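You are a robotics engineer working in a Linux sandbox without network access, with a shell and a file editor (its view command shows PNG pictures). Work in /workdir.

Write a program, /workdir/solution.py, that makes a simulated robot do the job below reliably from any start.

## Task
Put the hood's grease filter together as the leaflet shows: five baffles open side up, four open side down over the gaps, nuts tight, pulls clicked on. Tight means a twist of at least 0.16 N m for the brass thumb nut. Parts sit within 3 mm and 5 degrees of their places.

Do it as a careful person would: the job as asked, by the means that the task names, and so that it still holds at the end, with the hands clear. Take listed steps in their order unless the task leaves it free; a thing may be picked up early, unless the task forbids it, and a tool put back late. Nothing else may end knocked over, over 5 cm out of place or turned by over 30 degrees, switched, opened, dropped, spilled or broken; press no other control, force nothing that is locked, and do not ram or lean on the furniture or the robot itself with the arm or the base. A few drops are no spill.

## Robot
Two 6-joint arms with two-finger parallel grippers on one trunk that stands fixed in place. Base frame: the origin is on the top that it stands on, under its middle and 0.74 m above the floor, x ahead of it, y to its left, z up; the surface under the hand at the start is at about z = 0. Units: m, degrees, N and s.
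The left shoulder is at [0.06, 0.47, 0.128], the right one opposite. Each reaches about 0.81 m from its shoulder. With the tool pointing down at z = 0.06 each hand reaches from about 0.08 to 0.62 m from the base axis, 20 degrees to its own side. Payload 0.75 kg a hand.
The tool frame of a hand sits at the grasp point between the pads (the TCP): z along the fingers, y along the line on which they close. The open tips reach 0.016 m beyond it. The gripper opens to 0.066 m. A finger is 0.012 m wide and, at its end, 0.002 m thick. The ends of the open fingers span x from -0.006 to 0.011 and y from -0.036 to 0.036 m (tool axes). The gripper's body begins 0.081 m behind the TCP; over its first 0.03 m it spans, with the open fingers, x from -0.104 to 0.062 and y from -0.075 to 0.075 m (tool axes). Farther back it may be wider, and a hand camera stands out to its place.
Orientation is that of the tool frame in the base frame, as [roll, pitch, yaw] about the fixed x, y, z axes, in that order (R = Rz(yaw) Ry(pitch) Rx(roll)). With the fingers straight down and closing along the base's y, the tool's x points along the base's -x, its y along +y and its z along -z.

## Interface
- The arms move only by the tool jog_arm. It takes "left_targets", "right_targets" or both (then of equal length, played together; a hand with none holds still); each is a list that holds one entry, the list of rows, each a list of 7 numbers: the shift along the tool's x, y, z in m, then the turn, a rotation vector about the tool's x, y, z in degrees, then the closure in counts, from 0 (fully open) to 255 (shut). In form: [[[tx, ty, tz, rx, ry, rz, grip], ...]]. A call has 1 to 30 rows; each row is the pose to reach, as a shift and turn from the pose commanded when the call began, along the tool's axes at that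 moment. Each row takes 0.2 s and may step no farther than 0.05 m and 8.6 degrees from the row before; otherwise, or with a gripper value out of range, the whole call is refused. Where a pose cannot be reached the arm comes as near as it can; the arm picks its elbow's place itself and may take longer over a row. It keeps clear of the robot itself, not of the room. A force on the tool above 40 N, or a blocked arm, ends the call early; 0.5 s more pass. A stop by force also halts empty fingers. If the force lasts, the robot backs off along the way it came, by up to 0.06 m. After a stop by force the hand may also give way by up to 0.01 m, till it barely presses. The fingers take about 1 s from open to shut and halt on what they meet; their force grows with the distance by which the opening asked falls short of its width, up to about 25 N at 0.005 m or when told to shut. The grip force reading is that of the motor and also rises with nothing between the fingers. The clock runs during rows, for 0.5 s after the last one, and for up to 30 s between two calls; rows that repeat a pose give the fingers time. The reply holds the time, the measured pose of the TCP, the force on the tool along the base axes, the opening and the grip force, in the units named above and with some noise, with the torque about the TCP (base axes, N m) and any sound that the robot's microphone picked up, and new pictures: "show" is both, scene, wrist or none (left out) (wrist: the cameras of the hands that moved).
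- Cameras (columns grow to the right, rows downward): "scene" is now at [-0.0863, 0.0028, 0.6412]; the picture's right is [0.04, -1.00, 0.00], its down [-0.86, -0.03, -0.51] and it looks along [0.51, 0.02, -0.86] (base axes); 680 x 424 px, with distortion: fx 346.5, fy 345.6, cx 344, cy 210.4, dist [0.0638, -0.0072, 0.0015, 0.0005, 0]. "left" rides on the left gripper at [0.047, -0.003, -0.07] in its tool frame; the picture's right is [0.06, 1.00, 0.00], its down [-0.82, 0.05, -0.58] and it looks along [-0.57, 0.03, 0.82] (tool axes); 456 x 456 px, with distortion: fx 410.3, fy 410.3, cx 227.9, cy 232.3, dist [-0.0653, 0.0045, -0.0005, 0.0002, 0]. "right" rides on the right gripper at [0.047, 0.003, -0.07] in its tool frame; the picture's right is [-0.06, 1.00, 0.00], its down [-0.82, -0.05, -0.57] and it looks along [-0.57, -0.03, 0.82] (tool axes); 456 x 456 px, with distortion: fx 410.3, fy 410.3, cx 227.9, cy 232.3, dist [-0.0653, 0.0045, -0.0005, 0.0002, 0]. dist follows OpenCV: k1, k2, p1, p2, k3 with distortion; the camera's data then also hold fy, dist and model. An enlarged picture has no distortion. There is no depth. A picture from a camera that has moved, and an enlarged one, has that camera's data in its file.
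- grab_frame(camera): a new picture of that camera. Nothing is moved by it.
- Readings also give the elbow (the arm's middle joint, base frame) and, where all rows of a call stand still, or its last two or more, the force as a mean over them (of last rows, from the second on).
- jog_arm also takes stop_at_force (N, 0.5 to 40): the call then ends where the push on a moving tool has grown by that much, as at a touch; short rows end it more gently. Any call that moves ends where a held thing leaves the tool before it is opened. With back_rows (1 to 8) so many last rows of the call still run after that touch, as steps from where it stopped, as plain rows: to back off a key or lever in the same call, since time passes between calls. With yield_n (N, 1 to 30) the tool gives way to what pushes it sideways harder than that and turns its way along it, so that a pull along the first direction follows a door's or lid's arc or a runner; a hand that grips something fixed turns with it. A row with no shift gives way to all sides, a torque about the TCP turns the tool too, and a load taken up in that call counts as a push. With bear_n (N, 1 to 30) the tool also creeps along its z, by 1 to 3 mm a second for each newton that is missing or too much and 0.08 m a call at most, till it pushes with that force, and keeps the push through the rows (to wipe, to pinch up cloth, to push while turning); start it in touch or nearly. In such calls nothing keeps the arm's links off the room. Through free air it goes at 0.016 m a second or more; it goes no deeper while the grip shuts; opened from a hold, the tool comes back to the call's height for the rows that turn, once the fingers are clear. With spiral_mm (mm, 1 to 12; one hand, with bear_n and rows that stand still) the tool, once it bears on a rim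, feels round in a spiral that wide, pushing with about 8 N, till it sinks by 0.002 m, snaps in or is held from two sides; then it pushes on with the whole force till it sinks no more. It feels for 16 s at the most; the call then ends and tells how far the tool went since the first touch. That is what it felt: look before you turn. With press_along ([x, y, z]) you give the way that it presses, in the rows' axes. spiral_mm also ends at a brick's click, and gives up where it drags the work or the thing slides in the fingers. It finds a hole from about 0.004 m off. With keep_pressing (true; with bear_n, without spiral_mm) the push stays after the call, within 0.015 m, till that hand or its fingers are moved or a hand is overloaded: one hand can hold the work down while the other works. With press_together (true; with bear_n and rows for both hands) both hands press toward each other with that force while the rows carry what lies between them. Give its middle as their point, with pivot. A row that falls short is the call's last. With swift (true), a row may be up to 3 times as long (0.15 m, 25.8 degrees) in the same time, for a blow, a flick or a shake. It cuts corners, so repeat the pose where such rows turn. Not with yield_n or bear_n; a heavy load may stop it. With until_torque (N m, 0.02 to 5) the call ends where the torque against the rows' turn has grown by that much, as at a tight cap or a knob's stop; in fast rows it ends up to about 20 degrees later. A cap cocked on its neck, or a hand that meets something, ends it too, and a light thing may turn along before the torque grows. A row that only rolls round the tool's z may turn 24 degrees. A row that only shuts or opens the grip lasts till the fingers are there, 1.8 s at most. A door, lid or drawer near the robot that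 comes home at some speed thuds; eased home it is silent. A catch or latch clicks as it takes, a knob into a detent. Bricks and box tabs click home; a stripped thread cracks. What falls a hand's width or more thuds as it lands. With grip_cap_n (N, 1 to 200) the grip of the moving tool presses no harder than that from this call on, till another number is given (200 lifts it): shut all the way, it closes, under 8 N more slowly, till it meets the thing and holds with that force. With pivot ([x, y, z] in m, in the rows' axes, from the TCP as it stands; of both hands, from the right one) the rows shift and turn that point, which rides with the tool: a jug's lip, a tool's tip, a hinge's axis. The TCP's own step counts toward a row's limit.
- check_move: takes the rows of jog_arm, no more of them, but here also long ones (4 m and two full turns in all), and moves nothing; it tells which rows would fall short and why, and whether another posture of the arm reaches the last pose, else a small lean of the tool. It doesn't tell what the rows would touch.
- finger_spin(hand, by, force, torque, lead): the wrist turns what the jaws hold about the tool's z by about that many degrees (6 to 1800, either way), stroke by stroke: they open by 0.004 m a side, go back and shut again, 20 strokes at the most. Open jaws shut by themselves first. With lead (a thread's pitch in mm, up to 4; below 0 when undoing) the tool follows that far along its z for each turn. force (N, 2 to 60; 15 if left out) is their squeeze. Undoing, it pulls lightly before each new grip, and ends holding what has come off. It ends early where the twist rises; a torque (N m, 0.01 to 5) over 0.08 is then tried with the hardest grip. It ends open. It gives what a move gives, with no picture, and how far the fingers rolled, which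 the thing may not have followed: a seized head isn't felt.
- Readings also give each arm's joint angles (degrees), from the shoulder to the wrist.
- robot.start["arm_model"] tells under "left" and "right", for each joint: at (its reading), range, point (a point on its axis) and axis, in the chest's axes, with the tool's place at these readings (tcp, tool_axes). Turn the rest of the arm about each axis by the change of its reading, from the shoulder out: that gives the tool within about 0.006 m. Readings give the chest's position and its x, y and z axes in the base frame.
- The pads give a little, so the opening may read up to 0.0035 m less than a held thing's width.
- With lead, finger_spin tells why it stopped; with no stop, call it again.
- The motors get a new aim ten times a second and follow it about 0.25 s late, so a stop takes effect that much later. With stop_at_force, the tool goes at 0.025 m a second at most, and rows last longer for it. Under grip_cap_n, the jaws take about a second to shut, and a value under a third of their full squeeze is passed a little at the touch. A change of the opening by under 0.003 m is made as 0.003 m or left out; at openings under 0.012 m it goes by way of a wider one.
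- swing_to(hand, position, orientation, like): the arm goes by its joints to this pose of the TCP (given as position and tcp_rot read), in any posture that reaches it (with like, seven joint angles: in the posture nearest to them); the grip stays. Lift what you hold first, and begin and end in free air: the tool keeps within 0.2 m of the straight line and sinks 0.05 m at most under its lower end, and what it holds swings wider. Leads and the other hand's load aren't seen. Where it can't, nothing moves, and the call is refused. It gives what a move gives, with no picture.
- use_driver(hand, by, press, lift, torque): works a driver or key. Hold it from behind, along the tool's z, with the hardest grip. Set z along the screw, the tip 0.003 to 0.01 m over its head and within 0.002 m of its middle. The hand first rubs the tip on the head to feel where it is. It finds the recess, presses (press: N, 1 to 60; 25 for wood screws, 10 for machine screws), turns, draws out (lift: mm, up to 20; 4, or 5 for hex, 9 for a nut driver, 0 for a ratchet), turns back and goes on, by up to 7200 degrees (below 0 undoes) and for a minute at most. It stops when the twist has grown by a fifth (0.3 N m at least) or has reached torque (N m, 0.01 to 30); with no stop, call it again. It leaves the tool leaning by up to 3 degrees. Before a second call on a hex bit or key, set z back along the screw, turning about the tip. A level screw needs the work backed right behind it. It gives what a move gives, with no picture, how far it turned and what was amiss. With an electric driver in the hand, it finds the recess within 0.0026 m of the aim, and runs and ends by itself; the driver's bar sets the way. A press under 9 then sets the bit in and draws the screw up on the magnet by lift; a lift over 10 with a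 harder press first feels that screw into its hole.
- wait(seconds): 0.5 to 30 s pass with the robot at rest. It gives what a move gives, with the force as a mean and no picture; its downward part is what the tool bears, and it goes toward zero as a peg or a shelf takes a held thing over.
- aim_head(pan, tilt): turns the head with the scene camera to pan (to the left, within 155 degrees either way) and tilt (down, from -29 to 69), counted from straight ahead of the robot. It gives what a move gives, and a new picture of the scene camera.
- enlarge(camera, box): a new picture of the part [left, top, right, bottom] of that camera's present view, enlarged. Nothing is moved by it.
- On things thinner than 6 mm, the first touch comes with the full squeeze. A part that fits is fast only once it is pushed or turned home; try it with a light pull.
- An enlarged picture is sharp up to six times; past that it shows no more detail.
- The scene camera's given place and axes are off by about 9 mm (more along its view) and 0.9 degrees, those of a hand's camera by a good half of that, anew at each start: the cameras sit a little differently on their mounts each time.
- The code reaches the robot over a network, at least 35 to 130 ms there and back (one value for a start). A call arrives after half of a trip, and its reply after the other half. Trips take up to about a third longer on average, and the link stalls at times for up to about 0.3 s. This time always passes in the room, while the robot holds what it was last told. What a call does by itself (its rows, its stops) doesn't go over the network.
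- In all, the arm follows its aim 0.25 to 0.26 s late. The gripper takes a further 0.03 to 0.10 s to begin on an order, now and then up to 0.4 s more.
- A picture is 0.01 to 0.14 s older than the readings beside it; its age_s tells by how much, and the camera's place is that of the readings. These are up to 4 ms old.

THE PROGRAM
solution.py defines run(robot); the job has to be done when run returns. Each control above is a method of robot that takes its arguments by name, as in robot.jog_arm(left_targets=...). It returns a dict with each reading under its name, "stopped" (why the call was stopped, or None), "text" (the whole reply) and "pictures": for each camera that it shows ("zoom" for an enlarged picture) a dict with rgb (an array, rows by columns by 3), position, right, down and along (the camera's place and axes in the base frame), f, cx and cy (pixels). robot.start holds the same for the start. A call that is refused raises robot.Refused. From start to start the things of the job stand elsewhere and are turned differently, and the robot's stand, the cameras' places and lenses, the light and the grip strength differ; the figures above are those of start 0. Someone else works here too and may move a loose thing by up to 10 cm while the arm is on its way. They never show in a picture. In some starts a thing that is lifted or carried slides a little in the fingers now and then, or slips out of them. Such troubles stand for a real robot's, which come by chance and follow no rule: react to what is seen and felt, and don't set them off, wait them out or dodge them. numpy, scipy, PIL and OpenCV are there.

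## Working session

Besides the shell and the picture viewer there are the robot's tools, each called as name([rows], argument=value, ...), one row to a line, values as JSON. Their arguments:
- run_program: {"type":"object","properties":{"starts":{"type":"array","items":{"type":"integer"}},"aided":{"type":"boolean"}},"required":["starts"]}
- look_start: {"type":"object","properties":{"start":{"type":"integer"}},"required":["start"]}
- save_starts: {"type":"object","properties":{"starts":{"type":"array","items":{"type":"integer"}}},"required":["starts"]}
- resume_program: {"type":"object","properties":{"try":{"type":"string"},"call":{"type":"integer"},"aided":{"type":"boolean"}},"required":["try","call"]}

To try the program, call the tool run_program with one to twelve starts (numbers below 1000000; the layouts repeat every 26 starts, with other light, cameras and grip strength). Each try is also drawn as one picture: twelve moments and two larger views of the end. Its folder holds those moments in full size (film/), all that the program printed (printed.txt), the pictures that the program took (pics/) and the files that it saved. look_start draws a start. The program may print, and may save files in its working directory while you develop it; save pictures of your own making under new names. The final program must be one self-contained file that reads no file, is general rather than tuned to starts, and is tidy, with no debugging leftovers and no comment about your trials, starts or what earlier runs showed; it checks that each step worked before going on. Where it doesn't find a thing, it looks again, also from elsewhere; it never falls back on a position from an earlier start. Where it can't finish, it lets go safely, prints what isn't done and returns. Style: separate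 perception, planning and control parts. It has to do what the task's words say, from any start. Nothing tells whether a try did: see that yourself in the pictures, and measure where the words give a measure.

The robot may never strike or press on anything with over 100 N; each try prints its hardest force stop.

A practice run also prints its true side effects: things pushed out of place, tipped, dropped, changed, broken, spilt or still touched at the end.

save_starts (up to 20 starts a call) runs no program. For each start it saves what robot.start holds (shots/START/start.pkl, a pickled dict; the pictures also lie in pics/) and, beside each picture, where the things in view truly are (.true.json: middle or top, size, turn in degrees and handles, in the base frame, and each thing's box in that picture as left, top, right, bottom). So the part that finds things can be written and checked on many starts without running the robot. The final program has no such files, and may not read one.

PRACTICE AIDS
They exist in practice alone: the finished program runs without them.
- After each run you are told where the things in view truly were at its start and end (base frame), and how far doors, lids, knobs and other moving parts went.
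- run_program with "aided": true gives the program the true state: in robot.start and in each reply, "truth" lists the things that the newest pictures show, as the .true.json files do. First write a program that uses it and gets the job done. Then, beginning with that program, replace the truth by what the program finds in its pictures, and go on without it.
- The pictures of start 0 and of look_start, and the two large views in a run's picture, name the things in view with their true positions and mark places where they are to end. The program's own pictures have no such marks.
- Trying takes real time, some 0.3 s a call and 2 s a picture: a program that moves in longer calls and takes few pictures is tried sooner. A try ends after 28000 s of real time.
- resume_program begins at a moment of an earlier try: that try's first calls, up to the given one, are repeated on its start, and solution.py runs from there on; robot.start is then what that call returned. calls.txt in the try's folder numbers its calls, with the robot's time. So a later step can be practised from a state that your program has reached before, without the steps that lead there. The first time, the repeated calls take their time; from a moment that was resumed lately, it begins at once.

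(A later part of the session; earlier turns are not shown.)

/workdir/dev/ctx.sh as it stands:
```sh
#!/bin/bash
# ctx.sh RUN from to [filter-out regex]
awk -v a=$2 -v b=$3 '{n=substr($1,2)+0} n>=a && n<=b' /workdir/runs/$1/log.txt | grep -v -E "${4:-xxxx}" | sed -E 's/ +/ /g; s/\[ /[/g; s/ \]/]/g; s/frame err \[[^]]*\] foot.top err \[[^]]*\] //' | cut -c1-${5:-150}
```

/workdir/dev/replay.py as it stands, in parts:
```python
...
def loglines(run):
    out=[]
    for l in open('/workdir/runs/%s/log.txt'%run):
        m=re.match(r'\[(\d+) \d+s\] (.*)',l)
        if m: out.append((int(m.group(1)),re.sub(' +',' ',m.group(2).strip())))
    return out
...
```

run_program(starts=[54,60,61,63,64,65,66,69,71,77], aided=true)

```text
start 54: the program ran to its end; ended at 1359 s after 894 calls; force stops 0; side effects: none; picture: runs/033_start54/film.png
truly, at the start (base frame, m): filter frame middle [0.37, 0.07, 0.025], turned -90.0 degrees; filter baffle middle [0.33, 0.511, 0.016], turned 90.0 degrees; filter baffle middle [0.33, 0.453, 0.016], turned 90.0 degrees; filter baffle middle [0.33, 0.395, 0.016], turned -90.0 degrees; filter baffle middle [0.33, 0.337, 0.016], turned 90.0 degrees; filter baffle middle [0.33, 0.279, 0.016], turned -90.0 degrees; filter baffle middle [0.33, -0.129, 0.016], turned 90.0 degrees; filter baffle middle [0.092, -0.199, 0.007], turned 0.0 degrees; filter baffle middle [0.33, -0.241, 0.016], turned 90.0 degrees; filter baffle middle [0.33, -0.297, 0.016], turned 90.0 degrees; blue clamp bar middle [0.493, 0.395, 0.021], turned -90.0 degrees; blue clamp bar middle [0.493, -0.255, 0.021], turned -90.0 degrees; black pull middle [0.396, -0.349, 0.023], turned 90.0 degrees; black pull middle [0.293, -0.383, 0.023],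 turned -72.0 degrees; brass thumb nut middle [0.609, -0.25, 0.007], turned 144.0 degrees; brass thumb nut middle [0.225, -0.437, 0.007], turned 141.0 degrees
truly, at the end (base frame, m): filter frame middle [0.327, 0.057, 0.025], turned -89.0 degrees; filter baffle middle [0.326, 0.08, 0.017], turned 91.0 degrees; filter baffle middle [0.33, -0.039, 0.011], turned -89.0 degrees; filter baffle middle [0.325, 0.105, 0.011], turned -89.0 degrees; filter baffle middle [0.325, 0.128, 0.017], turned 91.0 degrees; filter baffle middle [0.326, 0.153, 0.011], turned 91.0 degrees; filter baffle middle [0.327, 0.033, 0.017], turned 91.0 degrees; filter baffle middle [0.329, 0.009, 0.011], turned -89.0 degrees; filter baffle middle [0.328, -0.016, 0.017], turned 91.0 degrees; filter baffle middle [0.326, 0.057, 0.011], turned -89.0 degrees; blue clamp bar middle [0.447, 0.059, 0.031], turned 91.0 degrees; blue clamp bar middle [0.206, 0.054, 0.031], turned -89.0 degrees; black pull middle [0.33, -0.078, 0.042], turned 138.0 degrees; black pull middle [0.324, 0.192, 0.042], turned 107.0 degrees; brass thumb nut middle [0.445, 0.159, 0.04], turned 31.0 degrees; brass thumb nut middle [0.205, 0.154, 0.04], turned -48.0 degrees
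Trying again: the left arm stopped: stopped in row 6 (left hand): the held thing left the tool; the commanded pose is now the measured one.
Trying again: the baffle isn't where it was.
Trying again: the thumb nut has left the right hand.
The grease filter is put together.

start 60: the program ran to its end; ended at 475 s after 326 calls; force stops 0; side effects: baffle is still touched; picture: runs/033_start60/film.png
truly, at the start (base frame, m): filter frame middle [0.379, 0.064, 0.025], turned -90.0 degrees; filter baffle middle [0.33, 0.511, 0.016], turned 90.0 degrees; filter baffle middle [0.33, 0.453, 0.016], turned 90.0 degrees; filter baffle middle [0.33, 0.395, 0.016], turned -90.0 degrees; filter baffle middle [0.33, 0.337, 0.016], turned 90.0 degrees; filter baffle middle [0.33, 0.279, 0.016], turned -90.0 degrees; filter baffle middle [0.33, -0.129, 0.016], turned 90.0 degrees; filter baffle middle [0.129, -0.193, 0.007], turned 159.0 degrees; filter baffle middle [0.33, -0.241, 0.016], turned 90.0 degrees; filter baffle middle [0.33, -0.297, 0.016], turned 90.0 degrees; blue clamp bar middle [0.493, 0.395, 0.021], turned -90.0 degrees; blue clamp bar middle [0.493, -0.255, 0.021], turned -90.0 degrees; black pull middle [0.396, -0.349, 0.023], turned 90.0 degrees; black pull middle [0.363, -0.463, 0.014], turned -69.0 degrees; brass thumb nut middle [0.258, -0.477, 0.007], turned -21.0 degrees; brass thumb nut middle [0.506, -0.464, 0.007], turned 153.0 degrees
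truly, at the end (base frame, m): filter frame middle [0.345, 0.041, 0.025], turned -90.0 degrees; filter baffle middle [0.33, 0.511, 0.016], turned 90.0 degrees; filter baffle middle [0.345, -0.007, 0.091], turned -91.0 degrees; filter baffle middle [0.345, 0.042, 0.011], turned -90.0 degrees; filter baffle middle [0.33, 0.337, 0.016], turned 90.0 degrees; filter baffle middle [0.347, 0.089, 0.011], turned -90.0 degrees; filter baffle middle [0.33, -0.129, 0.016], turned 90.0 degrees; filter baffle middle [0.346, -0.006, 0.011], turned 90.0 degrees; filter baffle middle [0.33, -0.241, 0.016], turned 90.0 degrees; filter baffle middle [0.33, -0.297, 0.016], turned 90.0 degrees; blue clamp bar middle [0.493, 0.395, 0.021], turned -90.0 degrees; blue clamp bar middle [0.493, -0.255, 0.021], turned -90.0 degrees; black pull middle [0.396, -0.349, 0.023], turned 90.0 degrees; black pull middle [0.363, -0.463, 0.014], turned -69.0 degrees; brass thumb nut middle [0.258, -0.477, 0.007], turned -21.0 degrees; brass thumb nut middle [0.568, -0.19, 0.007], turned 74.0 degrees
Trying again: the lower baffle doesn't lie in its seat.
Trying again: the baffle isn't where it was.
Trying again: the lower baffle doesn't lie in its seat.
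Trying again: the lower baffle doesn't lie in its seat.
Trying again: the lower baffle doesn't lie in its seat.
Trying again: the lower baffle doesn't go into its seat.

start 61: the program ran to its end; ended at 1391 s after 960 calls; force stops 0; side effects: none; picture: runs/033_start61/film.png
truly, at the start (base frame, m): filter frame middle [0.37, -0.13, 0.025], turned -90.0 degrees; filter baffle middle [0.33, 0.311, 0.016], turned 90.0 degrees; filter baffle middle [0.33, 0.253, 0.016], turned 90.0 degrees; filter baffle middle [0.388, 0.438, 0.007], turned -74.0 degrees; filter baffle middle [0.33, 0.137, 0.016], turned 90.0 degrees; filter baffle middle [0.33, 0.079, 0.016], turned -90.0 degrees; filter baffle middle [0.33, -0.329, 0.016], turned 90.0 degrees; filter baffle middle [0.33, -0.385, 0.016], turned -90.0 degrees; filter baffle middle [0.33, -0.441, 0.016], turned 90.0 degrees; filter baffle middle [0.33, -0.497, 0.016], turned 90.0 degrees; blue clamp bar middle [0.493, 0.195, 0.021], turned -90.0 degrees; blue clamp bar middle [0.493, -0.455, 0.021], turned -90.0 degrees; black pull middle [0.396, -0.549, 0.023], turned 90.0 degrees; black pull middle [0.582, -0.657, 0.014], turned 51.0 degrees; brass thumb nut middle [0.067, -0.316, 0.007], turned -50.0 degrees; brass thumb nut middle [0.393, -0.651, 0.007], turned -87.0 degrees
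truly, at the end (base frame, m): filter frame middle [0.336, -0.147, 0.025], turned -90.0 degrees; filter baffle middle [0.337, -0.076, 0.017], turned 90.0 degrees; filter baffle middle [0.336, -0.195, 0.011], turned -90.0 degrees; filter baffle middle [0.337, -0.051, 0.011], turned 90.0 degrees; filter baffle middle [0.335, -0.147, 0.011], turned -90.0 degrees; filter baffle middle [0.336, -0.244, 0.011], turned -90.0 degrees; filter baffle middle [0.337, -0.171, 0.017], turned 90.0 degrees; filter baffle middle [0.337, -0.099, 0.011], turned -90.0 degrees; filter baffle middle [0.336, -0.124, 0.017], turned 90.0 degrees; filter baffle middle [0.336, -0.219, 0.017], turned 90.0 degrees; blue clamp bar middle [0.216, -0.147, 0.031], turned -90.0 degrees; blue clamp bar middle [0.457, -0.148, 0.031], turned -90.0 degrees; black pull middle [0.336, -0.282, 0.042], turned 134.0 degrees; black pull middle [0.336, -0.012, 0.042], turned 131.0 degrees; brass thumb nut middle [0.216, -0.047, 0.04], turned 6.0 degrees; brass thumb nut middle [0.216, -0.247, 0.04], turned -19.0 degrees
Trying again: the baffle isn't where it was.
Trying again: the lower baffle doesn't lie in its seat.
Trying again: the thumb nut isn't where it was.
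Trying again: the pull didn't snap on.
The grease filter is put together.

start 63: the program ran to its end; ended at 1303 s after 904 calls; force stops 1, the hardest at 42 N; side effects: none; picture: runs/033_start63/film.png
truly, at the start (base frame, m): filter frame middle [0.37, 0.07, 0.025], turned -90.0 degrees; filter baffle middle [0.33, 0.511, 0.016], turned 90.0 degrees; filter baffle middle [0.33, 0.453, 0.016], turned 90.0 degrees; filter baffle middle [0.33, 0.395, 0.016], turned -90.0 degrees; filter baffle middle [0.33, 0.337, 0.016], turned 90.0 degrees; filter baffle middle [0.33, 0.279, 0.016], turned -90.0 degrees; filter baffle middle [0.33, -0.129, 0.016], turned 90.0 degrees; filter baffle middle [0.29, -0.178, 0.016], turned 92.0 degrees; filter baffle middle [0.33, -0.241, 0.016], turned 90.0 degrees; filter baffle middle [0.33, -0.297, 0.016], turned 90.0 degrees; blue clamp bar middle [0.493, 0.395, 0.021], turned -90.0 degrees; blue clamp bar middle [0.493, -0.255, 0.021], turned -90.0 degrees; black pull middle [0.396, -0.349, 0.023], turned 90.0 degrees; black pull middle [0.377, -0.452, 0.014], turned -122.0 degrees; brass thumb nut middle [0.626, -0.342, 0.007], turned 49.0 degrees; brass thumb nut middle [0.166, -0.347, 0.007], turned -5.0 degrees
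truly, at the end (base frame, m): filter frame middle [0.329, 0.046, 0.025], turned -92.0 degrees; filter baffle middle [0.329, 0.021, 0.017], turned 88.0 degrees; filter baffle middle [0.33, 0.069, 0.017], turned 88.0 degrees; filter baffle middle [0.329, 0.046, 0.011], turned -92.0 degrees; filter baffle middle [0.332, 0.117, 0.017], turned 88.0 degrees; filter baffle middle [0.328, -0.003, 0.011], turned -92.0 degrees; filter baffle middle [0.331, 0.093, 0.011], turned -92.0 degrees; filter baffle middle [0.326, -0.051, 0.011], turned 88.0 degrees; filter baffle middle [0.326, -0.027, 0.017], turned 88.0 degrees; filter baffle middle [0.333, 0.141, 0.011], turned -92.0 degrees; blue clamp bar middle [0.45, 0.041, 0.031], turned -92.0 degrees; blue clamp bar middle [0.209, 0.05, 0.031], turned -92.0 degrees; black pull middle [0.333, 0.181, 0.042], turned -47.0 degrees; black pull middle [0.324, -0.089, 0.042], turned -78.0 degrees; brass thumb nut middle [0.445, -0.058, 0.04], turned 10.0 degrees; brass thumb nut middle [0.452, 0.142, 0.04], turned -149.0 degrees
Trying again: the lower baffle doesn't lie in its seat.
Trying again: the left arm stopped: stopped in row 3 (left hand): the force on the tool passed its limit at 42 N (the readings are from after the stop); the commanded pose is now the measured one.
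The grease filter is put together.

start 64: the program ran to its end; ended at 941 s after 673 calls; force stops 0; side effects: none; picture: runs/033_start64/film.png
truly, at the start (base frame, m): filter frame middle [0.37, 0.07, 0.025], turned -90.0 degrees; filter baffle middle [0.33, 0.511, 0.016], turned 90.0 degrees; filter baffle middle [0.33, 0.453, 0.016], turned 90.0 degrees; filter baffle middle [0.33, 0.395, 0.016], turned -90.0 degrees; filter baffle middle [0.33, 0.337, 0.016], turned 90.0 degrees; filter baffle middle [0.33, 0.279, 0.016], turned -90.0 degrees; filter baffle middle [0.33, -0.129, 0.016], turned 90.0 degrees; filter baffle middle [0.33, -0.185, 0.016], turned -90.0 degrees; filter baffle middle [0.33, -0.241, 0.016], turned 90.0 degrees; filter baffle middle [0.33, -0.297, 0.016], turned 90.0 degrees; blue clamp bar middle [0.493, 0.395, 0.021], turned -90.0 degrees; blue clamp bar middle [0.493, -0.255, 0.021], turned -90.0 degrees; black pull middle [0.396, -0.349, 0.023], turned 90.0 degrees; black pull middle [0.266, -0.469, 0.014], turned -161.0 degrees; brass thumb nut middle [0.306, -0.511, 0.007], turned -143.0 degrees; brass thumb nut middle [0.156, -0.368, 0.007], turned -98.0 degrees
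truly, at the end (base frame, m): filter frame middle [0.325, 0.052, 0.025], turned -91.0 degrees; filter baffle middle [0.322, -0.045, 0.011], turned -91.0 degrees; filter baffle middle [0.327, 0.123, 0.017], turned 89.0 degrees; filter baffle middle [0.326, 0.099, 0.011], turned -91.0 degrees; filter baffle middle [0.326, 0.075, 0.017], turned 89.0 degrees; filter baffle middle [0.326, 0.051, 0.011], turned -91.0 degrees; filter baffle middle [0.324, -0.02, 0.017], turned 89.0 degrees; filter baffle middle [0.324, 0.004, 0.011], turned -91.0 degrees; filter baffle middle [0.325, 0.028, 0.017], turned -91.0 degrees; filter baffle middle [0.328, 0.147, 0.011], turned 88.0 degrees; blue clamp bar middle [0.445, 0.049, 0.031], turned -91.0 degrees; blue clamp bar middle [0.205, 0.055, 0.031], turned -91.0 degrees; black pull middle [0.396, -0.349, 0.023], turned 90.0 degrees; black pull middle [0.266, -0.469, 0.014], turned -161.0 degrees; brass thumb nut middle [0.442, -0.051, 0.04], turned -99.0 degrees; brass thumb nut middle [0.156, -0.368, 0.007], turned -98.0 degrees
Trying again: the lower baffle doesn't lie in its seat.
Trying again: the left arm stopped: stopped in row 6 (left hand): the held thing left the tool; the commanded pose is now the measured one.
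Trying again: the lower baffle doesn't lie in its seat.
Trying again: the right arm stopped: stopped in row 3 (right hand): the held thing left the tool; the commanded pose is now the measured one.
Trying again: the right arm stopped: stopped in row 4 (right hand): the held thing left the tool; the commanded pose is now the measured one.
Trying again: the right arm stopped: stopped in row 4 (right hand): the held thing left the tool; the commanded pose is now the measured one.

start 65: the program ran to its end; ended at 1461 s after 1015 calls; force stops 0; side effects: none; picture: runs/033_start65/film.png
truly, at the start (base frame, m): filter frame middle [0.373, -0.018, 0.025], turned -91.0 degrees; filter baffle middle [0.33, 0.411, 0.016], turned 90.0 degrees; filter baffle middle [0.33, 0.353, 0.016], turned 90.0 degrees; filter baffle middle [0.33, 0.295, 0.016], turned -90.0 degrees; filter baffle middle [0.33, 0.237, 0.016], turned 90.0 degrees; filter baffle middle [0.33, 0.179, 0.016], turned -90.0 degrees; filter baffle middle [0.33, -0.229, 0.016], turned 90.0 degrees; filter baffle middle [0.33, -0.285, 0.016], turned -90.0 degrees; filter baffle middle [0.33, -0.341, 0.016], turned 90.0 degrees; filter baffle middle [0.33, -0.397, 0.016], turned 90.0 degrees; blue clamp bar middle [0.493, 0.295, 0.021], turned -90.0 degrees; blue clamp bar middle [0.493, -0.355, 0.021], turned -90.0 degrees; black pull middle [0.396, -0.449, 0.023], turned 90.0 degrees; black pull middle [0.393, -0.49, 0.023], turned -87.0 degrees; brass thumb nut middle [0.201, -0.544, 0.007], turned -176.0 degrees; brass thumb nut middle [0.064, -0.292, 0.007], turned -1.0 degrees
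truly, at the end (base frame, m): filter frame middle [0.348, -0.001, 0.025], turned -90.0 degrees; filter baffle middle [0.349, -0.096, 0.011], turned -90.0 degrees; filter baffle middle [0.348, 0.023, 0.017], turned 90.0 degrees; filter baffle middle [0.347, 0.048, 0.011], turned -90.0 degrees; filter baffle middle [0.348, 0.071, 0.017], turned 90.0 degrees; filter baffle middle [0.347, 0.0, 0.011], turned -90.0 degrees; filter baffle middle [0.349, -0.072, 0.017], turned 90.0 degrees; filter baffle middle [0.349, -0.049, 0.011], turned 90.0 degrees; filter baffle middle [0.349, -0.024, 0.017], turned 90.0 degrees; filter baffle middle [0.348, 0.095, 0.011], turned -90.0 degrees; blue clamp bar middle [0.229, -0.001, 0.031], turned 90.0 degrees; blue clamp bar middle [0.469, 0.001, 0.031], turned -90.0 degrees; black pull middle [0.349, -0.136, 0.042], turned 148.0 degrees; black pull middle [0.348, 0.134, 0.042], turned 49.0 degrees; brass thumb nut middle [0.228, 0.099, 0.04], turned 115.0 degrees; brass thumb nut middle [0.468, 0.1, 0.04], turned 179.0 degrees
Trying again: the lower baffle doesn't lie in its seat.
Trying again: the lower baffle doesn't lie in its seat.
Trying again: the left arm stopped: stopped in row 3 (left hand): the held thing left the tool; the commanded pose is now the measured one.
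Trying again: the left arm stopped: stopped in row 3 (left hand): the held thing left the tool; the commanded pose is now the measured one.
Trying again: the left arm stopped: stopped in row 1 (left hand): the held thing left the tool; the commanded pose is now the measured one.
The grease filter is put together.

start 66: the program ran to its end; ended at 1630 s after 1023 calls; force stops 0; side effects: none; picture: runs/033_start66/film.png
truly, at the start (base frame, m): filter frame middle [0.37, 0.07, 0.025], turned -90.0 degrees; filter baffle middle [0.33, 0.511, 0.016], turned 90.0 degrees; filter baffle middle [0.33, 0.453, 0.016], turned 90.0 degrees; filter baffle middle [0.33, 0.395, 0.016], turned -90.0 degrees; filter baffle middle [0.33, 0.337, 0.016], turned 90.0 degrees; filter baffle middle [0.33, 0.279, 0.016], turned -90.0 degrees; filter baffle middle [0.33, -0.129, 0.016], turned 90.0 degrees; filter baffle middle [0.33, -0.185, 0.016], turned -90.0 degrees; filter baffle middle [0.33, -0.241, 0.016], turned 90.0 degrees; filter baffle middle [0.33, -0.297, 0.016], turned 90.0 degrees; blue clamp bar middle [0.493, 0.395, 0.021], turned -90.0 degrees; blue clamp bar middle [0.493, -0.255, 0.021], turned -90.0 degrees; black pull middle [0.396, -0.349, 0.023], turned 90.0 degrees; black pull middle [0.482, -0.479, 0.014], turned 27.0 degrees; brass thumb nut middle [0.378, -0.477, 0.007], turned -102.0 degrees; brass thumb nut middle [0.209, -0.402, 0.011], turned 149.0 degrees
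truly, at the end (base frame, m): filter frame middle [0.337, 0.049, 0.025], turned -91.0 degrees; filter baffle middle [0.338, 0.072, 0.017], turned 89.0 degrees; filter baffle middle [0.338, 0.121, 0.017], turned 89.0 degrees; filter baffle middle [0.338, 0.048, 0.011], turned -91.0 degrees; filter baffle middle [0.338, 0.025, 0.017], turned 89.0 degrees; filter baffle middle [0.337, 0.001, 0.011], turned -91.0 degrees; filter baffle middle [0.338, 0.144, 0.011], turned 89.0 degrees; filter baffle middle [0.336, -0.047, 0.011], turned 89.0 degrees; filter baffle middle [0.337, -0.023, 0.017], turned 90.0 degrees; filter baffle middle [0.337, 0.097, 0.011], turned -91.0 degrees; blue clamp bar middle [0.457, 0.047, 0.031], turned 89.0 degrees; blue clamp bar middle [0.217, 0.051, 0.031], turned -91.0 degrees; black pull middle [0.339, 0.184, 0.042], turned 108.0 degrees; black pull middle [0.335, -0.086, 0.042], turned 87.0 degrees; brass thumb nut middle [0.456, -0.053, 0.04], turned 7.0 degrees; brass thumb nut middle [0.218, 0.15, 0.04], turned 11.0 degrees
Trying again: the lower baffle doesn't lie in its seat.
Trying again: the lower baffle doesn't lie in its seat.
Trying again: the lower baffle doesn't lie in its seat.
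Trying again: the upper baffle doesn't go into its seat.
The grease filter is put together.

start 69: the program ran to its end; ended at 1061 s after 728 calls; force stops 0; side effects: none; picture: runs/033_start69/film.png
truly, at the start (base frame, m): filter frame middle [0.37, 0.07, 0.025], turned -90.0 degrees; filter baffle middle [0.33, 0.511, 0.016], turned 90.0 degrees; filter baffle middle [0.33, 0.453, 0.016], turned 90.0 degrees; filter baffle middle [0.33, 0.395, 0.016], turned -90.0 degrees; filter baffle middle [0.33, 0.337, 0.016], turned 90.0 degrees; filter baffle middle [0.33, 0.279, 0.016], turned -90.0 degrees; filter baffle middle [0.33, -0.129, 0.016], turned 90.0 degrees; filter baffle middle [0.33, -0.185, 0.016], turned -90.0 degrees; filter baffle middle [0.33, -0.241, 0.016], turned 90.0 degrees; filter baffle middle [0.33, -0.297, 0.016], turned 90.0 degrees; blue clamp bar middle [0.493, 0.395, 0.021], turned -90.0 degrees; blue clamp bar middle [0.493, -0.255, 0.021], turned -90.0 degrees; black pull middle [0.396, -0.349, 0.023], turned 90.0 degrees; black pull middle [0.303, -0.373, 0.023], turned -90.0 degrees; brass thumb nut middle [0.101, -0.074, 0.007], turned -67.0 degrees; brass thumb nut middle [0.046, -0.284, 0.007], turned 121.0 degrees
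truly, at the end (base frame, m): filter frame middle [0.321, 0.053, 0.025], turned -89.0 degrees; filter baffle middle [0.321, 0.076, 0.017], turned 91.0 degrees; filter baffle middle [0.32, 0.124, 0.017], turned 91.0 degrees; filter baffle middle [0.321, 0.053, 0.011], turned -89.0 degrees; filter baffle middle [0.323, -0.043, 0.011], turned -89.0 degrees; filter baffle middle [0.32, 0.101, 0.011], turned -89.0 degrees; filter baffle middle [0.322, 0.029, 0.017], turned 91.0 degrees; filter baffle middle [0.322, 0.005, 0.011], turned -89.0 degrees; filter baffle middle [0.321, -0.019, 0.017], turned 91.0 degrees; filter baffle middle [0.319, 0.149, 0.011], turned -89.0 degrees; blue clamp bar middle [0.442, 0.054, 0.031], turned -89.0 degrees; blue clamp bar middle [0.201, 0.051, 0.031], turned -89.0 degrees; black pull middle [0.396, -0.349, 0.023], turned 90.0 degrees; black pull middle [0.303, -0.373, 0.023], turned -90.0 degrees; brass thumb nut middle [0.439, 0.154, 0.04], turned 171.0 degrees; brass thumb nut middle [0.085, -0.352, 0.007], turned -138.0 degrees
Trying again: the lower baffle doesn't lie in its seat.
Trying again: the lower baffle doesn't lie in its seat.
Trying again: the right arm stopped: stopped in row 7 (right hand): the held thing left the tool; the commanded pose is now the measured one.
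Trying again: no thumb nut can be taken and brought to its seat.
Trying again: no thumb nut can be taken and brought to its seat.
Trying again: no thumb nut can be taken and brought to its seat.

start 71: the program ran to its end; ended at 1374 s after 913 calls; force stops 0; side effects: none; picture: runs/033_start71/film.png
truly, at the start (base frame, m): filter frame middle [0.37, 0.07, 0.025], turned -90.0 degrees; filter baffle middle [0.33, 0.511, 0.016], turned 90.0 degrees; filter baffle middle [0.33, 0.453, 0.016], turned 90.0 degrees; filter baffle middle [0.33, 0.395, 0.016], turned -90.0 degrees; filter baffle middle [0.33, 0.337, 0.016], turned 90.0 degrees; filter baffle middle [0.33, 0.279, 0.016], turned -90.0 degrees; filter baffle middle [0.33, -0.129, 0.016], turned 90.0 degrees; filter baffle middle [0.33, -0.185, 0.016], turned -90.0 degrees; filter baffle middle [0.33, -0.241, 0.016], turned 90.0 degrees; filter baffle middle [0.33, -0.297, 0.016], turned 90.0 degrees; blue clamp bar middle [0.493, 0.395, 0.021], turned -90.0 degrees; blue clamp bar middle [0.493, -0.255, 0.021], turned -90.0 degrees; black pull middle [0.396, -0.349, 0.023], turned 90.0 degrees; black pull middle [0.453, -0.48, 0.014], turned 67.0 degrees; brass thumb nut middle [0.066, -0.156, 0.007], turned 77.0 degrees; brass thumb nut middle [0.662, -0.251, 0.007], turned 161.0 degrees
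truly, at the end (base frame, m): filter frame middle [0.332, 0.047, 0.025], turned -91.0 degrees; filter baffle middle [0.332, 0.023, 0.017], turned 89.0 degrees; filter baffle middle [0.334, 0.119, 0.017], turned 89.0 degrees; filter baffle middle [0.334, 0.094, 0.011], turned -91.0 degrees; filter baffle middle [0.332, 0.071, 0.017], turned 89.0 degrees; filter baffle middle [0.332, 0.047, 0.011], turned -91.0 degrees; filter baffle middle [0.332, -0.002, 0.011], turned -91.0 degrees; filter baffle middle [0.332, -0.049, 0.011], turned 89.0 degrees; filter baffle middle [0.332, -0.026, 0.017], turned 89.0 degrees; filter baffle middle [0.334, 0.143, 0.011], turned -91.0 degrees; blue clamp bar middle [0.452, 0.045, 0.031], turned -91.0 degrees; blue clamp bar middle [0.211, 0.048, 0.031], turned -91.0 degrees; black pull middle [0.334, 0.182, 0.042], turned -93.0 degrees; black pull middle [0.33, -0.088, 0.042], turned 130.0 degrees; brass thumb nut middle [0.454, 0.145, 0.04], turned 0.0 degrees; brass thumb nut middle [0.451, -0.055, 0.04], turned 90.0 degrees
Trying again: the lower baffle doesn't lie in its seat.
Trying again: the lower baffle doesn't lie in its seat.
The grease filter is put together.

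start 77: the program ran to its end; ended at 1313 s after 898 calls; force stops 1, the hardest at 44 N; side effects: none; picture: runs/033_start77/film.png
truly, at the start (base frame, m): filter frame middle [0.386, 0.059, 0.025], turned -90.0 degrees; filter baffle middle [0.33, 0.511, 0.016], turned 90.0 degrees; filter baffle middle [0.33, 0.453, 0.016], turned 90.0 degrees; filter baffle middle [0.33, 0.395, 0.016], turned -90.0 degrees; filter baffle middle [0.33, 0.337, 0.016], turned 90.0 degrees; filter baffle middle [0.33, 0.279, 0.016], turned -90.0 degrees; filter baffle middle [0.33, -0.129, 0.016], turned 90.0 degrees; filter baffle middle [0.33, -0.185, 0.016], turned -90.0 degrees; filter baffle middle [0.33, -0.241, 0.016], turned 90.0 degrees; filter baffle middle [0.33, -0.297, 0.016], turned 90.0 degrees; blue clamp bar middle [0.493, 0.395, 0.021], turned -90.0 degrees; blue clamp bar middle [0.493, -0.255, 0.021], turned -90.0 degrees; black pull middle [0.396, -0.349, 0.023], turned 90.0 degrees; black pull middle [0.598, -0.261, 0.014], turned -133.0 degrees; brass thumb nut middle [0.354, -0.465, 0.007], turned -34.0 degrees; brass thumb nut middle [0.101, -0.108, 0.007], turned 72.0 degrees
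truly, at the end (base frame, m): filter frame middle [0.356, 0.052, 0.025], turned -88.0 degrees; filter baffle middle [0.358, 0.027, 0.017], turned 92.0 degrees; filter baffle middle [0.355, 0.075, 0.017], turned 92.0 degrees; filter baffle middle [0.355, 0.1, 0.011], turned -88.0 degrees; filter baffle middle [0.355, 0.123, 0.017], turned 92.0 degrees; filter baffle middle [0.359, 0.003, 0.011], turned -88.0 degrees; filter baffle middle [0.357, 0.051, 0.011], turned -88.0 degrees; filter baffle middle [0.361, -0.044, 0.011], turned -88.0 degrees; filter baffle middle [0.358, -0.021, 0.017], turned -88.0 degrees; filter baffle middle [0.353, 0.147, 0.011], turned -88.0 degrees; blue clamp bar middle [0.477, 0.056, 0.031], turned -88.0 degrees; blue clamp bar middle [0.237, 0.047, 0.031], turned -88.0 degrees; black pull middle [0.362, -0.083, 0.043], turned 124.0 degrees; black pull middle [0.598, -0.261, 0.014], turned -133.0 degrees; brass thumb nut middle [0.241, -0.053, 0.04], turned 7.0 degrees; brass thumb nut middle [0.472, 0.156, 0.04], turned 174.0 degrees
Trying again: the lower baffle doesn't lie in its seat.
Trying again: the lower baffle doesn't lie in its seat.
Trying again: the lower baffle doesn't lie in its seat.
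Trying again: the baffle isn't where it was.
Trying again: the upper baffle doesn't go into its seat.
Trying again: the right arm stopped: stopped in row 3 (right hand): the force on the tool passed its limit at 44 N (the readings are from after the stop); the commanded pose is now the measured one.
```

```bash
cd /workdir; grep -H -E "SETBACK|END|HALT|CRASH" runs/033_*/log.txt | sed -E 's#runs/033_start##; s#/log.txt##' | cut -c1-120
```

```text
54:[270 394s] SETBACK the left arm stopped: stopped in row 6 (left hand): the held thing left the tool; the commanded po
54:[335 472s] SETBACK the baffle isn't where it was
54:[698 1056s] SETBACK the thumb nut has left the right hand
54:[894 1359s] END real 3462 []
60:[110 170s] SETBACK the lower baffle doesn't lie in its seat
60:[122 193s] SETBACK the baffle isn't where it was
60:[156 234s] SETBACK the lower baffle doesn't lie in its seat
60:[216 315s] SETBACK the lower baffle doesn't lie in its seat
60:[250 363s] SETBACK the lower baffle doesn't lie in its seat
60:[325 474s] SETBACK the lower baffle doesn't go into its seat
60:[326 475s] HALT
61:[109 163s] SETBACK the baffle isn't where it was
61:[170 248s] SETBACK the lower baffle doesn't lie in its seat
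61:[671 954s] SETBACK the thumb nut isn't where it was
61:[914 1333s] SETBACK the pull didn't snap on
61:[960 1391s] END real 3652 []
63:[137 194s] SETBACK the lower baffle doesn't lie in its seat
63:[892 1286s] SETBACK the left arm stopped: stopped in row 3 (left hand): the force on the tool passed its limit at 42 
63:[904 1303s] END real 3427 []
64:[142 196s] SETBACK the lower baffle doesn't lie in its seat
64:[216 307s] SETBACK the left arm stopped: stopped in row 6 (left hand): the held thing left the tool; the commanded po
64:[282 390s] SETBACK the lower baffle doesn't lie in its seat
64:[646 908s] SETBACK the right arm stopped: stopped in row 3 (right hand): the held thing left the tool; the commanded 
64:[660 925s] SETBACK the right arm stopped: stopped in row 4 (right hand): the held thing left the tool; the commanded 
64:[671 938s] SETBACK the right arm stopped: stopped in row 4 (right hand): the held thing left the tool; the commanded 
64:[673 941s] HALT
65:[145 193s] SETBACK the lower baffle doesn't lie in its seat
65:[171 228s] SETBACK the lower baffle doesn't lie in its seat
65:[862 1245s] SETBACK the left arm stopped: stopped in row 3 (left hand): the held thing left the tool; the commanded p
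65:[877 1263s] SETBACK the left arm stopped: stopped in row 3 (left hand): the held thing left the tool; the commanded p
65:[892 1280s] SETBACK the left arm stopped: stopped in row 1 (left hand): the held thing left the tool; the commanded p
65:[1015 1461s] END real 3826 []
66:[131 195s] SETBACK the lower baffle doesn't lie in its seat
66:[162 237s] SETBACK the lower baffle doesn't lie in its seat
66:[195 284s] SETBACK the lower baffle doesn't lie in its seat
66:[386 565s] SETBACK the upper baffle doesn't go into its seat
66:[1023 1630s] END real 4109 []
69:[108 166s] SETBACK the lower baffle doesn't lie in its seat
69:[249 357s] SETBACK the lower baffle doesn't lie in its seat
69:[715 1047s] SETBACK the right arm stopped: stopped in row 7 (right hand): the held thing left the tool; the commanded
69:[723 1057s] SETBACK no thumb nut can be taken and brought to its seat
69:[726 1060s] SETBACK no thumb nut can be taken and brought to its seat
69:[728 1060s] SETBACK no thumb nut can be taken and brought to its seat
69:[728 1060s] HALT
71:[186 271s] SETBACK the lower baffle doesn't lie in its seat
71:[233 340s] SETBACK the lower baffle doesn't lie in its seat
71:[913 1374s] END real 3548 []
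77:[137 182s] SETBACK the lower baffle doesn't lie in its seat
77:[164 217s] SETBACK the lower baffle doesn't lie in its seat
77:[201 274s] SETBACK the lower baffle doesn't lie in its seat
77:[211 295s] SETBACK the baffle isn't where it was
77:[409 556s] SETBACK the upper baffle doesn't go into its seat
77:[896 1310s] SETBACK the right arm stopped: stopped in row 3 (right hand): the force on the tool passed its limit at 4
77:[898 1313s] HALT
```

```bash
cd /workdir; dev/ctx.sh 033_start69 88 125 'dq' 170
```

```text
[89 146s] try baffle (328 -185 16.0 yaw -0.2 tilt 0.0)
[89 146s] ok w baffle 0.73/p0.83 ext 89 u 1.0 [0.1 -0.3 1.6 0. -0.1 -0.] of 0.73/30 0.96/21 (#0)
[90 148s] slid r 60 [1.3 0.9 1.1 -0.1 -0.2 -0.1] [1. 1. 3.]
[91 148s] ok w baffle 0.78/p0.78 ext 95 u 1.0 [0. 0.6 0.3 -0. -0. -0.] of 0.78/37 0.77/32 0.78/38 (#0)
[91 148s] ok w baffle 0.90/p0.84 ext 27 u 0.5 [-0.6 0. 0.2 -0. -0.1 0.] of 0.90/14 (#0)
[91 148s] ok w baffle 0.88/p0.81 ext 34 u 0.8 [-0.1 0.1 -0.4 -0.1 -0. -0.] of 0.88/16 (#0)
[92 150s] slid r 30 [1.1 0.3 0.7 0.1 -0.2 0.1] [1. 0. 2.]
[93 151s] open r 0 -> 31.1 [-1. -1. 6.] [0.8 -0.1 0.2 0.1 -0.1 -0.]
[94 153s] slid r 103 [-0.2 0.3 -2.4 -0.1 0.2 0.1] [-1. 0. -4.]
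[95 153s] NO w frame 0.00 ext 3 u 0.0 [0. 0. 0. 0. 0. 0.] of 0.00/-1 (#0)
[95 153s] ok w baffle 0.82/p0.92 ext 90 u 0.8 [0.3 0. 0.6 -0.3 -0.2 0.] of 0.82/39 0.81/39 (#0)
[95 153s] TRUTH baffle err [-2.4 -0.5 0.6] true rel [9. -237. 89.] yaw -90.0 -89.0 tilt 0
[95 153s] CK real 351 cpu 39 open [5, 4, 2, 4, 2]
[95 153s] MOVE seat right (321 4 11.0 yaw 1.0 tilt 0.0) held [4.8 -0.1 13.1 0.3 0.1 -0.] 1.0s
[97 156s] ok w frame 0.78 ext 51 u 0.7 [0.1 -0.1 0.2 0. -0.1 -0.1] of 0.78/20 0.78/19 (#0)
[97 156s] ok w baffle 0.79/p0.96 ext 90 u 0.5 [0.2 -0. 0. -0. 0.1 -0.] of 0.79/37 0.80/38 (#0)
[97 156s] TRUTH baffle err [-1.5 -0. 1.5] true rel [1. -49. 88.] yaw -89.0 -89.0 tilt 0
[98 158s] slid r 53 [-0.1 0.1 0.3 0.3 0. -0.1] [0. 1. 2.]
[99 158s] ok w frame 0.86 ext 101 u 1.2 [-0.1 0.4 0.3 -0. -0.1 0.1] of 0.86/47 (#0)
[99 158s] ok w baffle 0.77/p0.73 ext 90 u 0.5 [0.2 0. 0. -0. 0. 0.] of 0.77/35 0.76/29 0.76/34 (#0)
[100 158s] ok H frame 0.89 ext 274 u 1.0 [-0.2 0. 0.1 0. 0. 0.1] of 0.89/140 (#0)
[100 158s] ok H baffle 0.93/p0.97 ext 71 u 1.3 [-0.5 -0.2 -0.2 0. -0.2 0.1] of 0.93/37 (#0)
[100 158s] TRUTH baffle err [-0.3 -0.4 0.9] true rel [1. -48. 39.] yaw -89.0 -89.0 tilt 1
[100 158s] misfit 0.7 0.1 [-0.2 -0.4 -0.1 0.4 -0.1 -0.1]
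[101 161s] slid r 40 [0.6 0.4 0.3 0. -0.3 0.2] [0. 2. 0.]
[102 161s] ok w frame 0.83 ext 108 u 1.0 [0.1 0.3 0.2 0. -0. 0.] of 0.83/48 0.86/52 (#0)
[102 161s] ok w baffle 0.80/p0.83 ext 91 u 0.3 [0.1 0. 0. -0. 0. -0.] of 0.80/38 0.79/37 (#0)
[102 161s] TRUTH baffle err [-0.5 0.1 0.2] true rel [2. -48. 27.] yaw -89.0 -89.0 tilt 0
[102 161s] misfit 0.6 0.6 [0.5 0.1 0.2 0. -0.2 0.1]
[102 161s] misfit 0.6 0.6 [0.5 0.1 0.2 0. -0.2 0.1]
[103 163s] slid r 24 [0.7 0. 1.9 -0.2 -0.1 0.1] [1. 1. 8.]
[104 163s] ok w frame 0.88 ext 62 u 0.6 [0.2 -0.2 -0.2 -0. -0. 0.] of 0.88/30 (#0)
[104 163s] ok w baffle 0.79/p0.75 ext 90 u 0.3 [0.1 -0. 0. 0. 0. -0.] of 0.79/37 0.79/31 0.78/35 (#0)
[104 163s] TRUTH baffle err [-0.5 0.1 0.5] true rel [2. -48. 11.] yaw -89.0 -89.0 tilt 0
[104 163s] misfit 0.5 2.2 [0.5 0.1 2. -0.1 -0.1 0.]
[104 163s] misfit 0.5 2.2 [0.5 0.1 2. -0.1 -0.1 0.]
[105 164s] open r 40 -> 40.3 [1. 3. 2.] [0.2 -0.1 -1. -0.1 -0.2 0.]
[106 166s] slid r 104 [-0.7 0.1 -0.9 -0.2 -0. 0.4] [1. 1. -4.]
[108 166s] ok w frame 0.80 ext 232 u 1.7 [-0.8 -0.5 0.6 -0.1 0.1 0.1] of 0.80/95 0.80/98 (#0)
[108 166s] ok H frame 0.89 ext 277 u 0.5 [0. 0.1 0. 0. 0. -0.] of 0.89/141 (#0)
[108 166s] ok w baffle 0.74/p0.77 ext 91 u 1.7 [0.6 0.3 0.4 -0. -0.3 -0.] of 0.74/31 0.73/19 0.74/32 (#0)
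[108 166s] ok H baffle 0.90/p0.89 ext 82 u 1.5 [-0.1 -0.3 -0. -0. -0. 0.1] of 0.94/27 0.90/36 (#1)
[108 166s] misfit 10.0 0.9 [10. 0.1 0.4 -0. -0.3 0.1]
[108 166s] TRUTH baffle err [9. 0.2 0.4] true rel [2. -48. 11.] yaw -89.0 -89.0 tilt 0
[108 166s] SETBACK the lower baffle doesn't lie in its seat
[109 169s] slid r 154 [-1.4 0.2 0. -0.2 0.1 0.4] [-6. -10. -2.]
[109 169s] CK real 385 cpu 42 open [5, 4, 2, 4, 2]
[112 175s] ok H frame 0.90 ext 300 u 0.6 [-0.1 -0. 0. 0. 0. -0.] of 0.90/156 (#0)
[113 175s] try baffle (321 4 11.0 yaw 1.1 tilt 0.1)
[113 175s] ok H baffle 0.95/p0.87 ext 95 u 0.7 [-0.8 -0.3 2.6 0.6 -0. -0.] of 0.95/53 0.94/33 (#0)
[113 175s] misfit 0.8 2.6 [-0.8 -0.3 2.6 0.6 -0. -0.]
[113 175s] CK real 396 cpu 42 open [4, 4, 2, 4, 2]
[113 175s] PICK lower baffle [0. 48.] left (330 277 16.0 yaw -0.0 tilt 0.0) grip [4. 0. 13. 0. -0. 0.] 1.1s
[115 180s] try baffle (330 277 16.0 yaw -0.0 tilt 0.0)
[115 180s] ok w baffle 0.79/p0.97 ext 86 u 1.0 [-1. -0.6 0.9 -0.1 -0.1 0.1] of 0.79/34 0.95/19 (#0)
[116 182s] slid l 60 [0.5 -0.6 1.2 -0.2 -0.1 0.] [1. -1. 2.]
[117 182s] ok w baffle 0.81/p0.83 ext 92 u 0.8 [0.1 -0.2 0.5 -0. -0. 0.] of 0.81/39 0.80/39 (#0)
[117 182s] ok w baffle 0.75/p0.75 ext 35 u 0.5 [-0.4 0.2 0.1 0. -0. -0.] of 0.75/13 0.75/8 0.76/13 (#0)
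[118 184s] slid l 30 [1. -0.1 1. 0.1 -0.3 -0.1] [1. -0. 2.]
[119 185s] open l 0 -> 31.1 [2. -1. 8.] [0.6 -0. 0.4 0.1 -0.3 -0.2]
[120 187s] slid l 104 [0.2 -0.5 -0.7 0.1 0.1 0.] [0. -1. -4.]
[121 187s] ok w frame 0.54 ext 14 u 2.0 [0.6 -2. 1.6 -0.3 -0.1 0.] of 0.54/-1 (#0)
[121 187s] ok w baffle 0.82/p0.81 ext 91 u 1.1 [0.1 -0.2 0.9 0.3 -0.1 0.1] of 0.82/39 0.82/39 (#0)
[121 187s] TRUTH baffle err [-0.3 -1.3 0.7] true rel [9. 226. 90.] yaw -90.0 -89.0 tilt 0
[121 187s] CK real 416 cpu 44 open [4, 4, 2, 4, 2]
[121 187s] MOVE seat left (319 100 11.0 yaw 1.0 tilt 0.1) held [4.9 0.2 13.1 -0.3 -0.2 -0.1] 0.4s
[123 190s] ok w frame 0.73 ext 103 u 1.3 [-0.7 -0.5 0.8 -0.1 0.1 -0.] of 0.73/35 0.71/33 (#0)
[123 190s] ok w baffle 0.78/p0.94 ext 89 u 0.4 [0.1 -0. 0. -0.1 0.1 0.] of 0.78/35 0.78/35 (#0)
[123 190s] TRUTH baffle err [-0. -0.8 0.2] true rel [-1. 48. 91.] yaw -89.0 -89.0 tilt 1
[124 192s] slid l 54 [0.1 -0.7 0.7 -0.2 -0.2 -0.1] [0. -1. 2.]
[125 192s] ok w frame 0.81 ext 111 u 0.9 [-0. -0.3 -0.2 0. 0. -0.1] of 0.81/47 0.82/48 (#0)
[125 192s] ok w baffle 0.77/p0.70 ext 89 u 0.8 [0.1 -0. 0. -0. 0. -0.] of 0.77/35 0.77/30 0.76/34 (#0)
```

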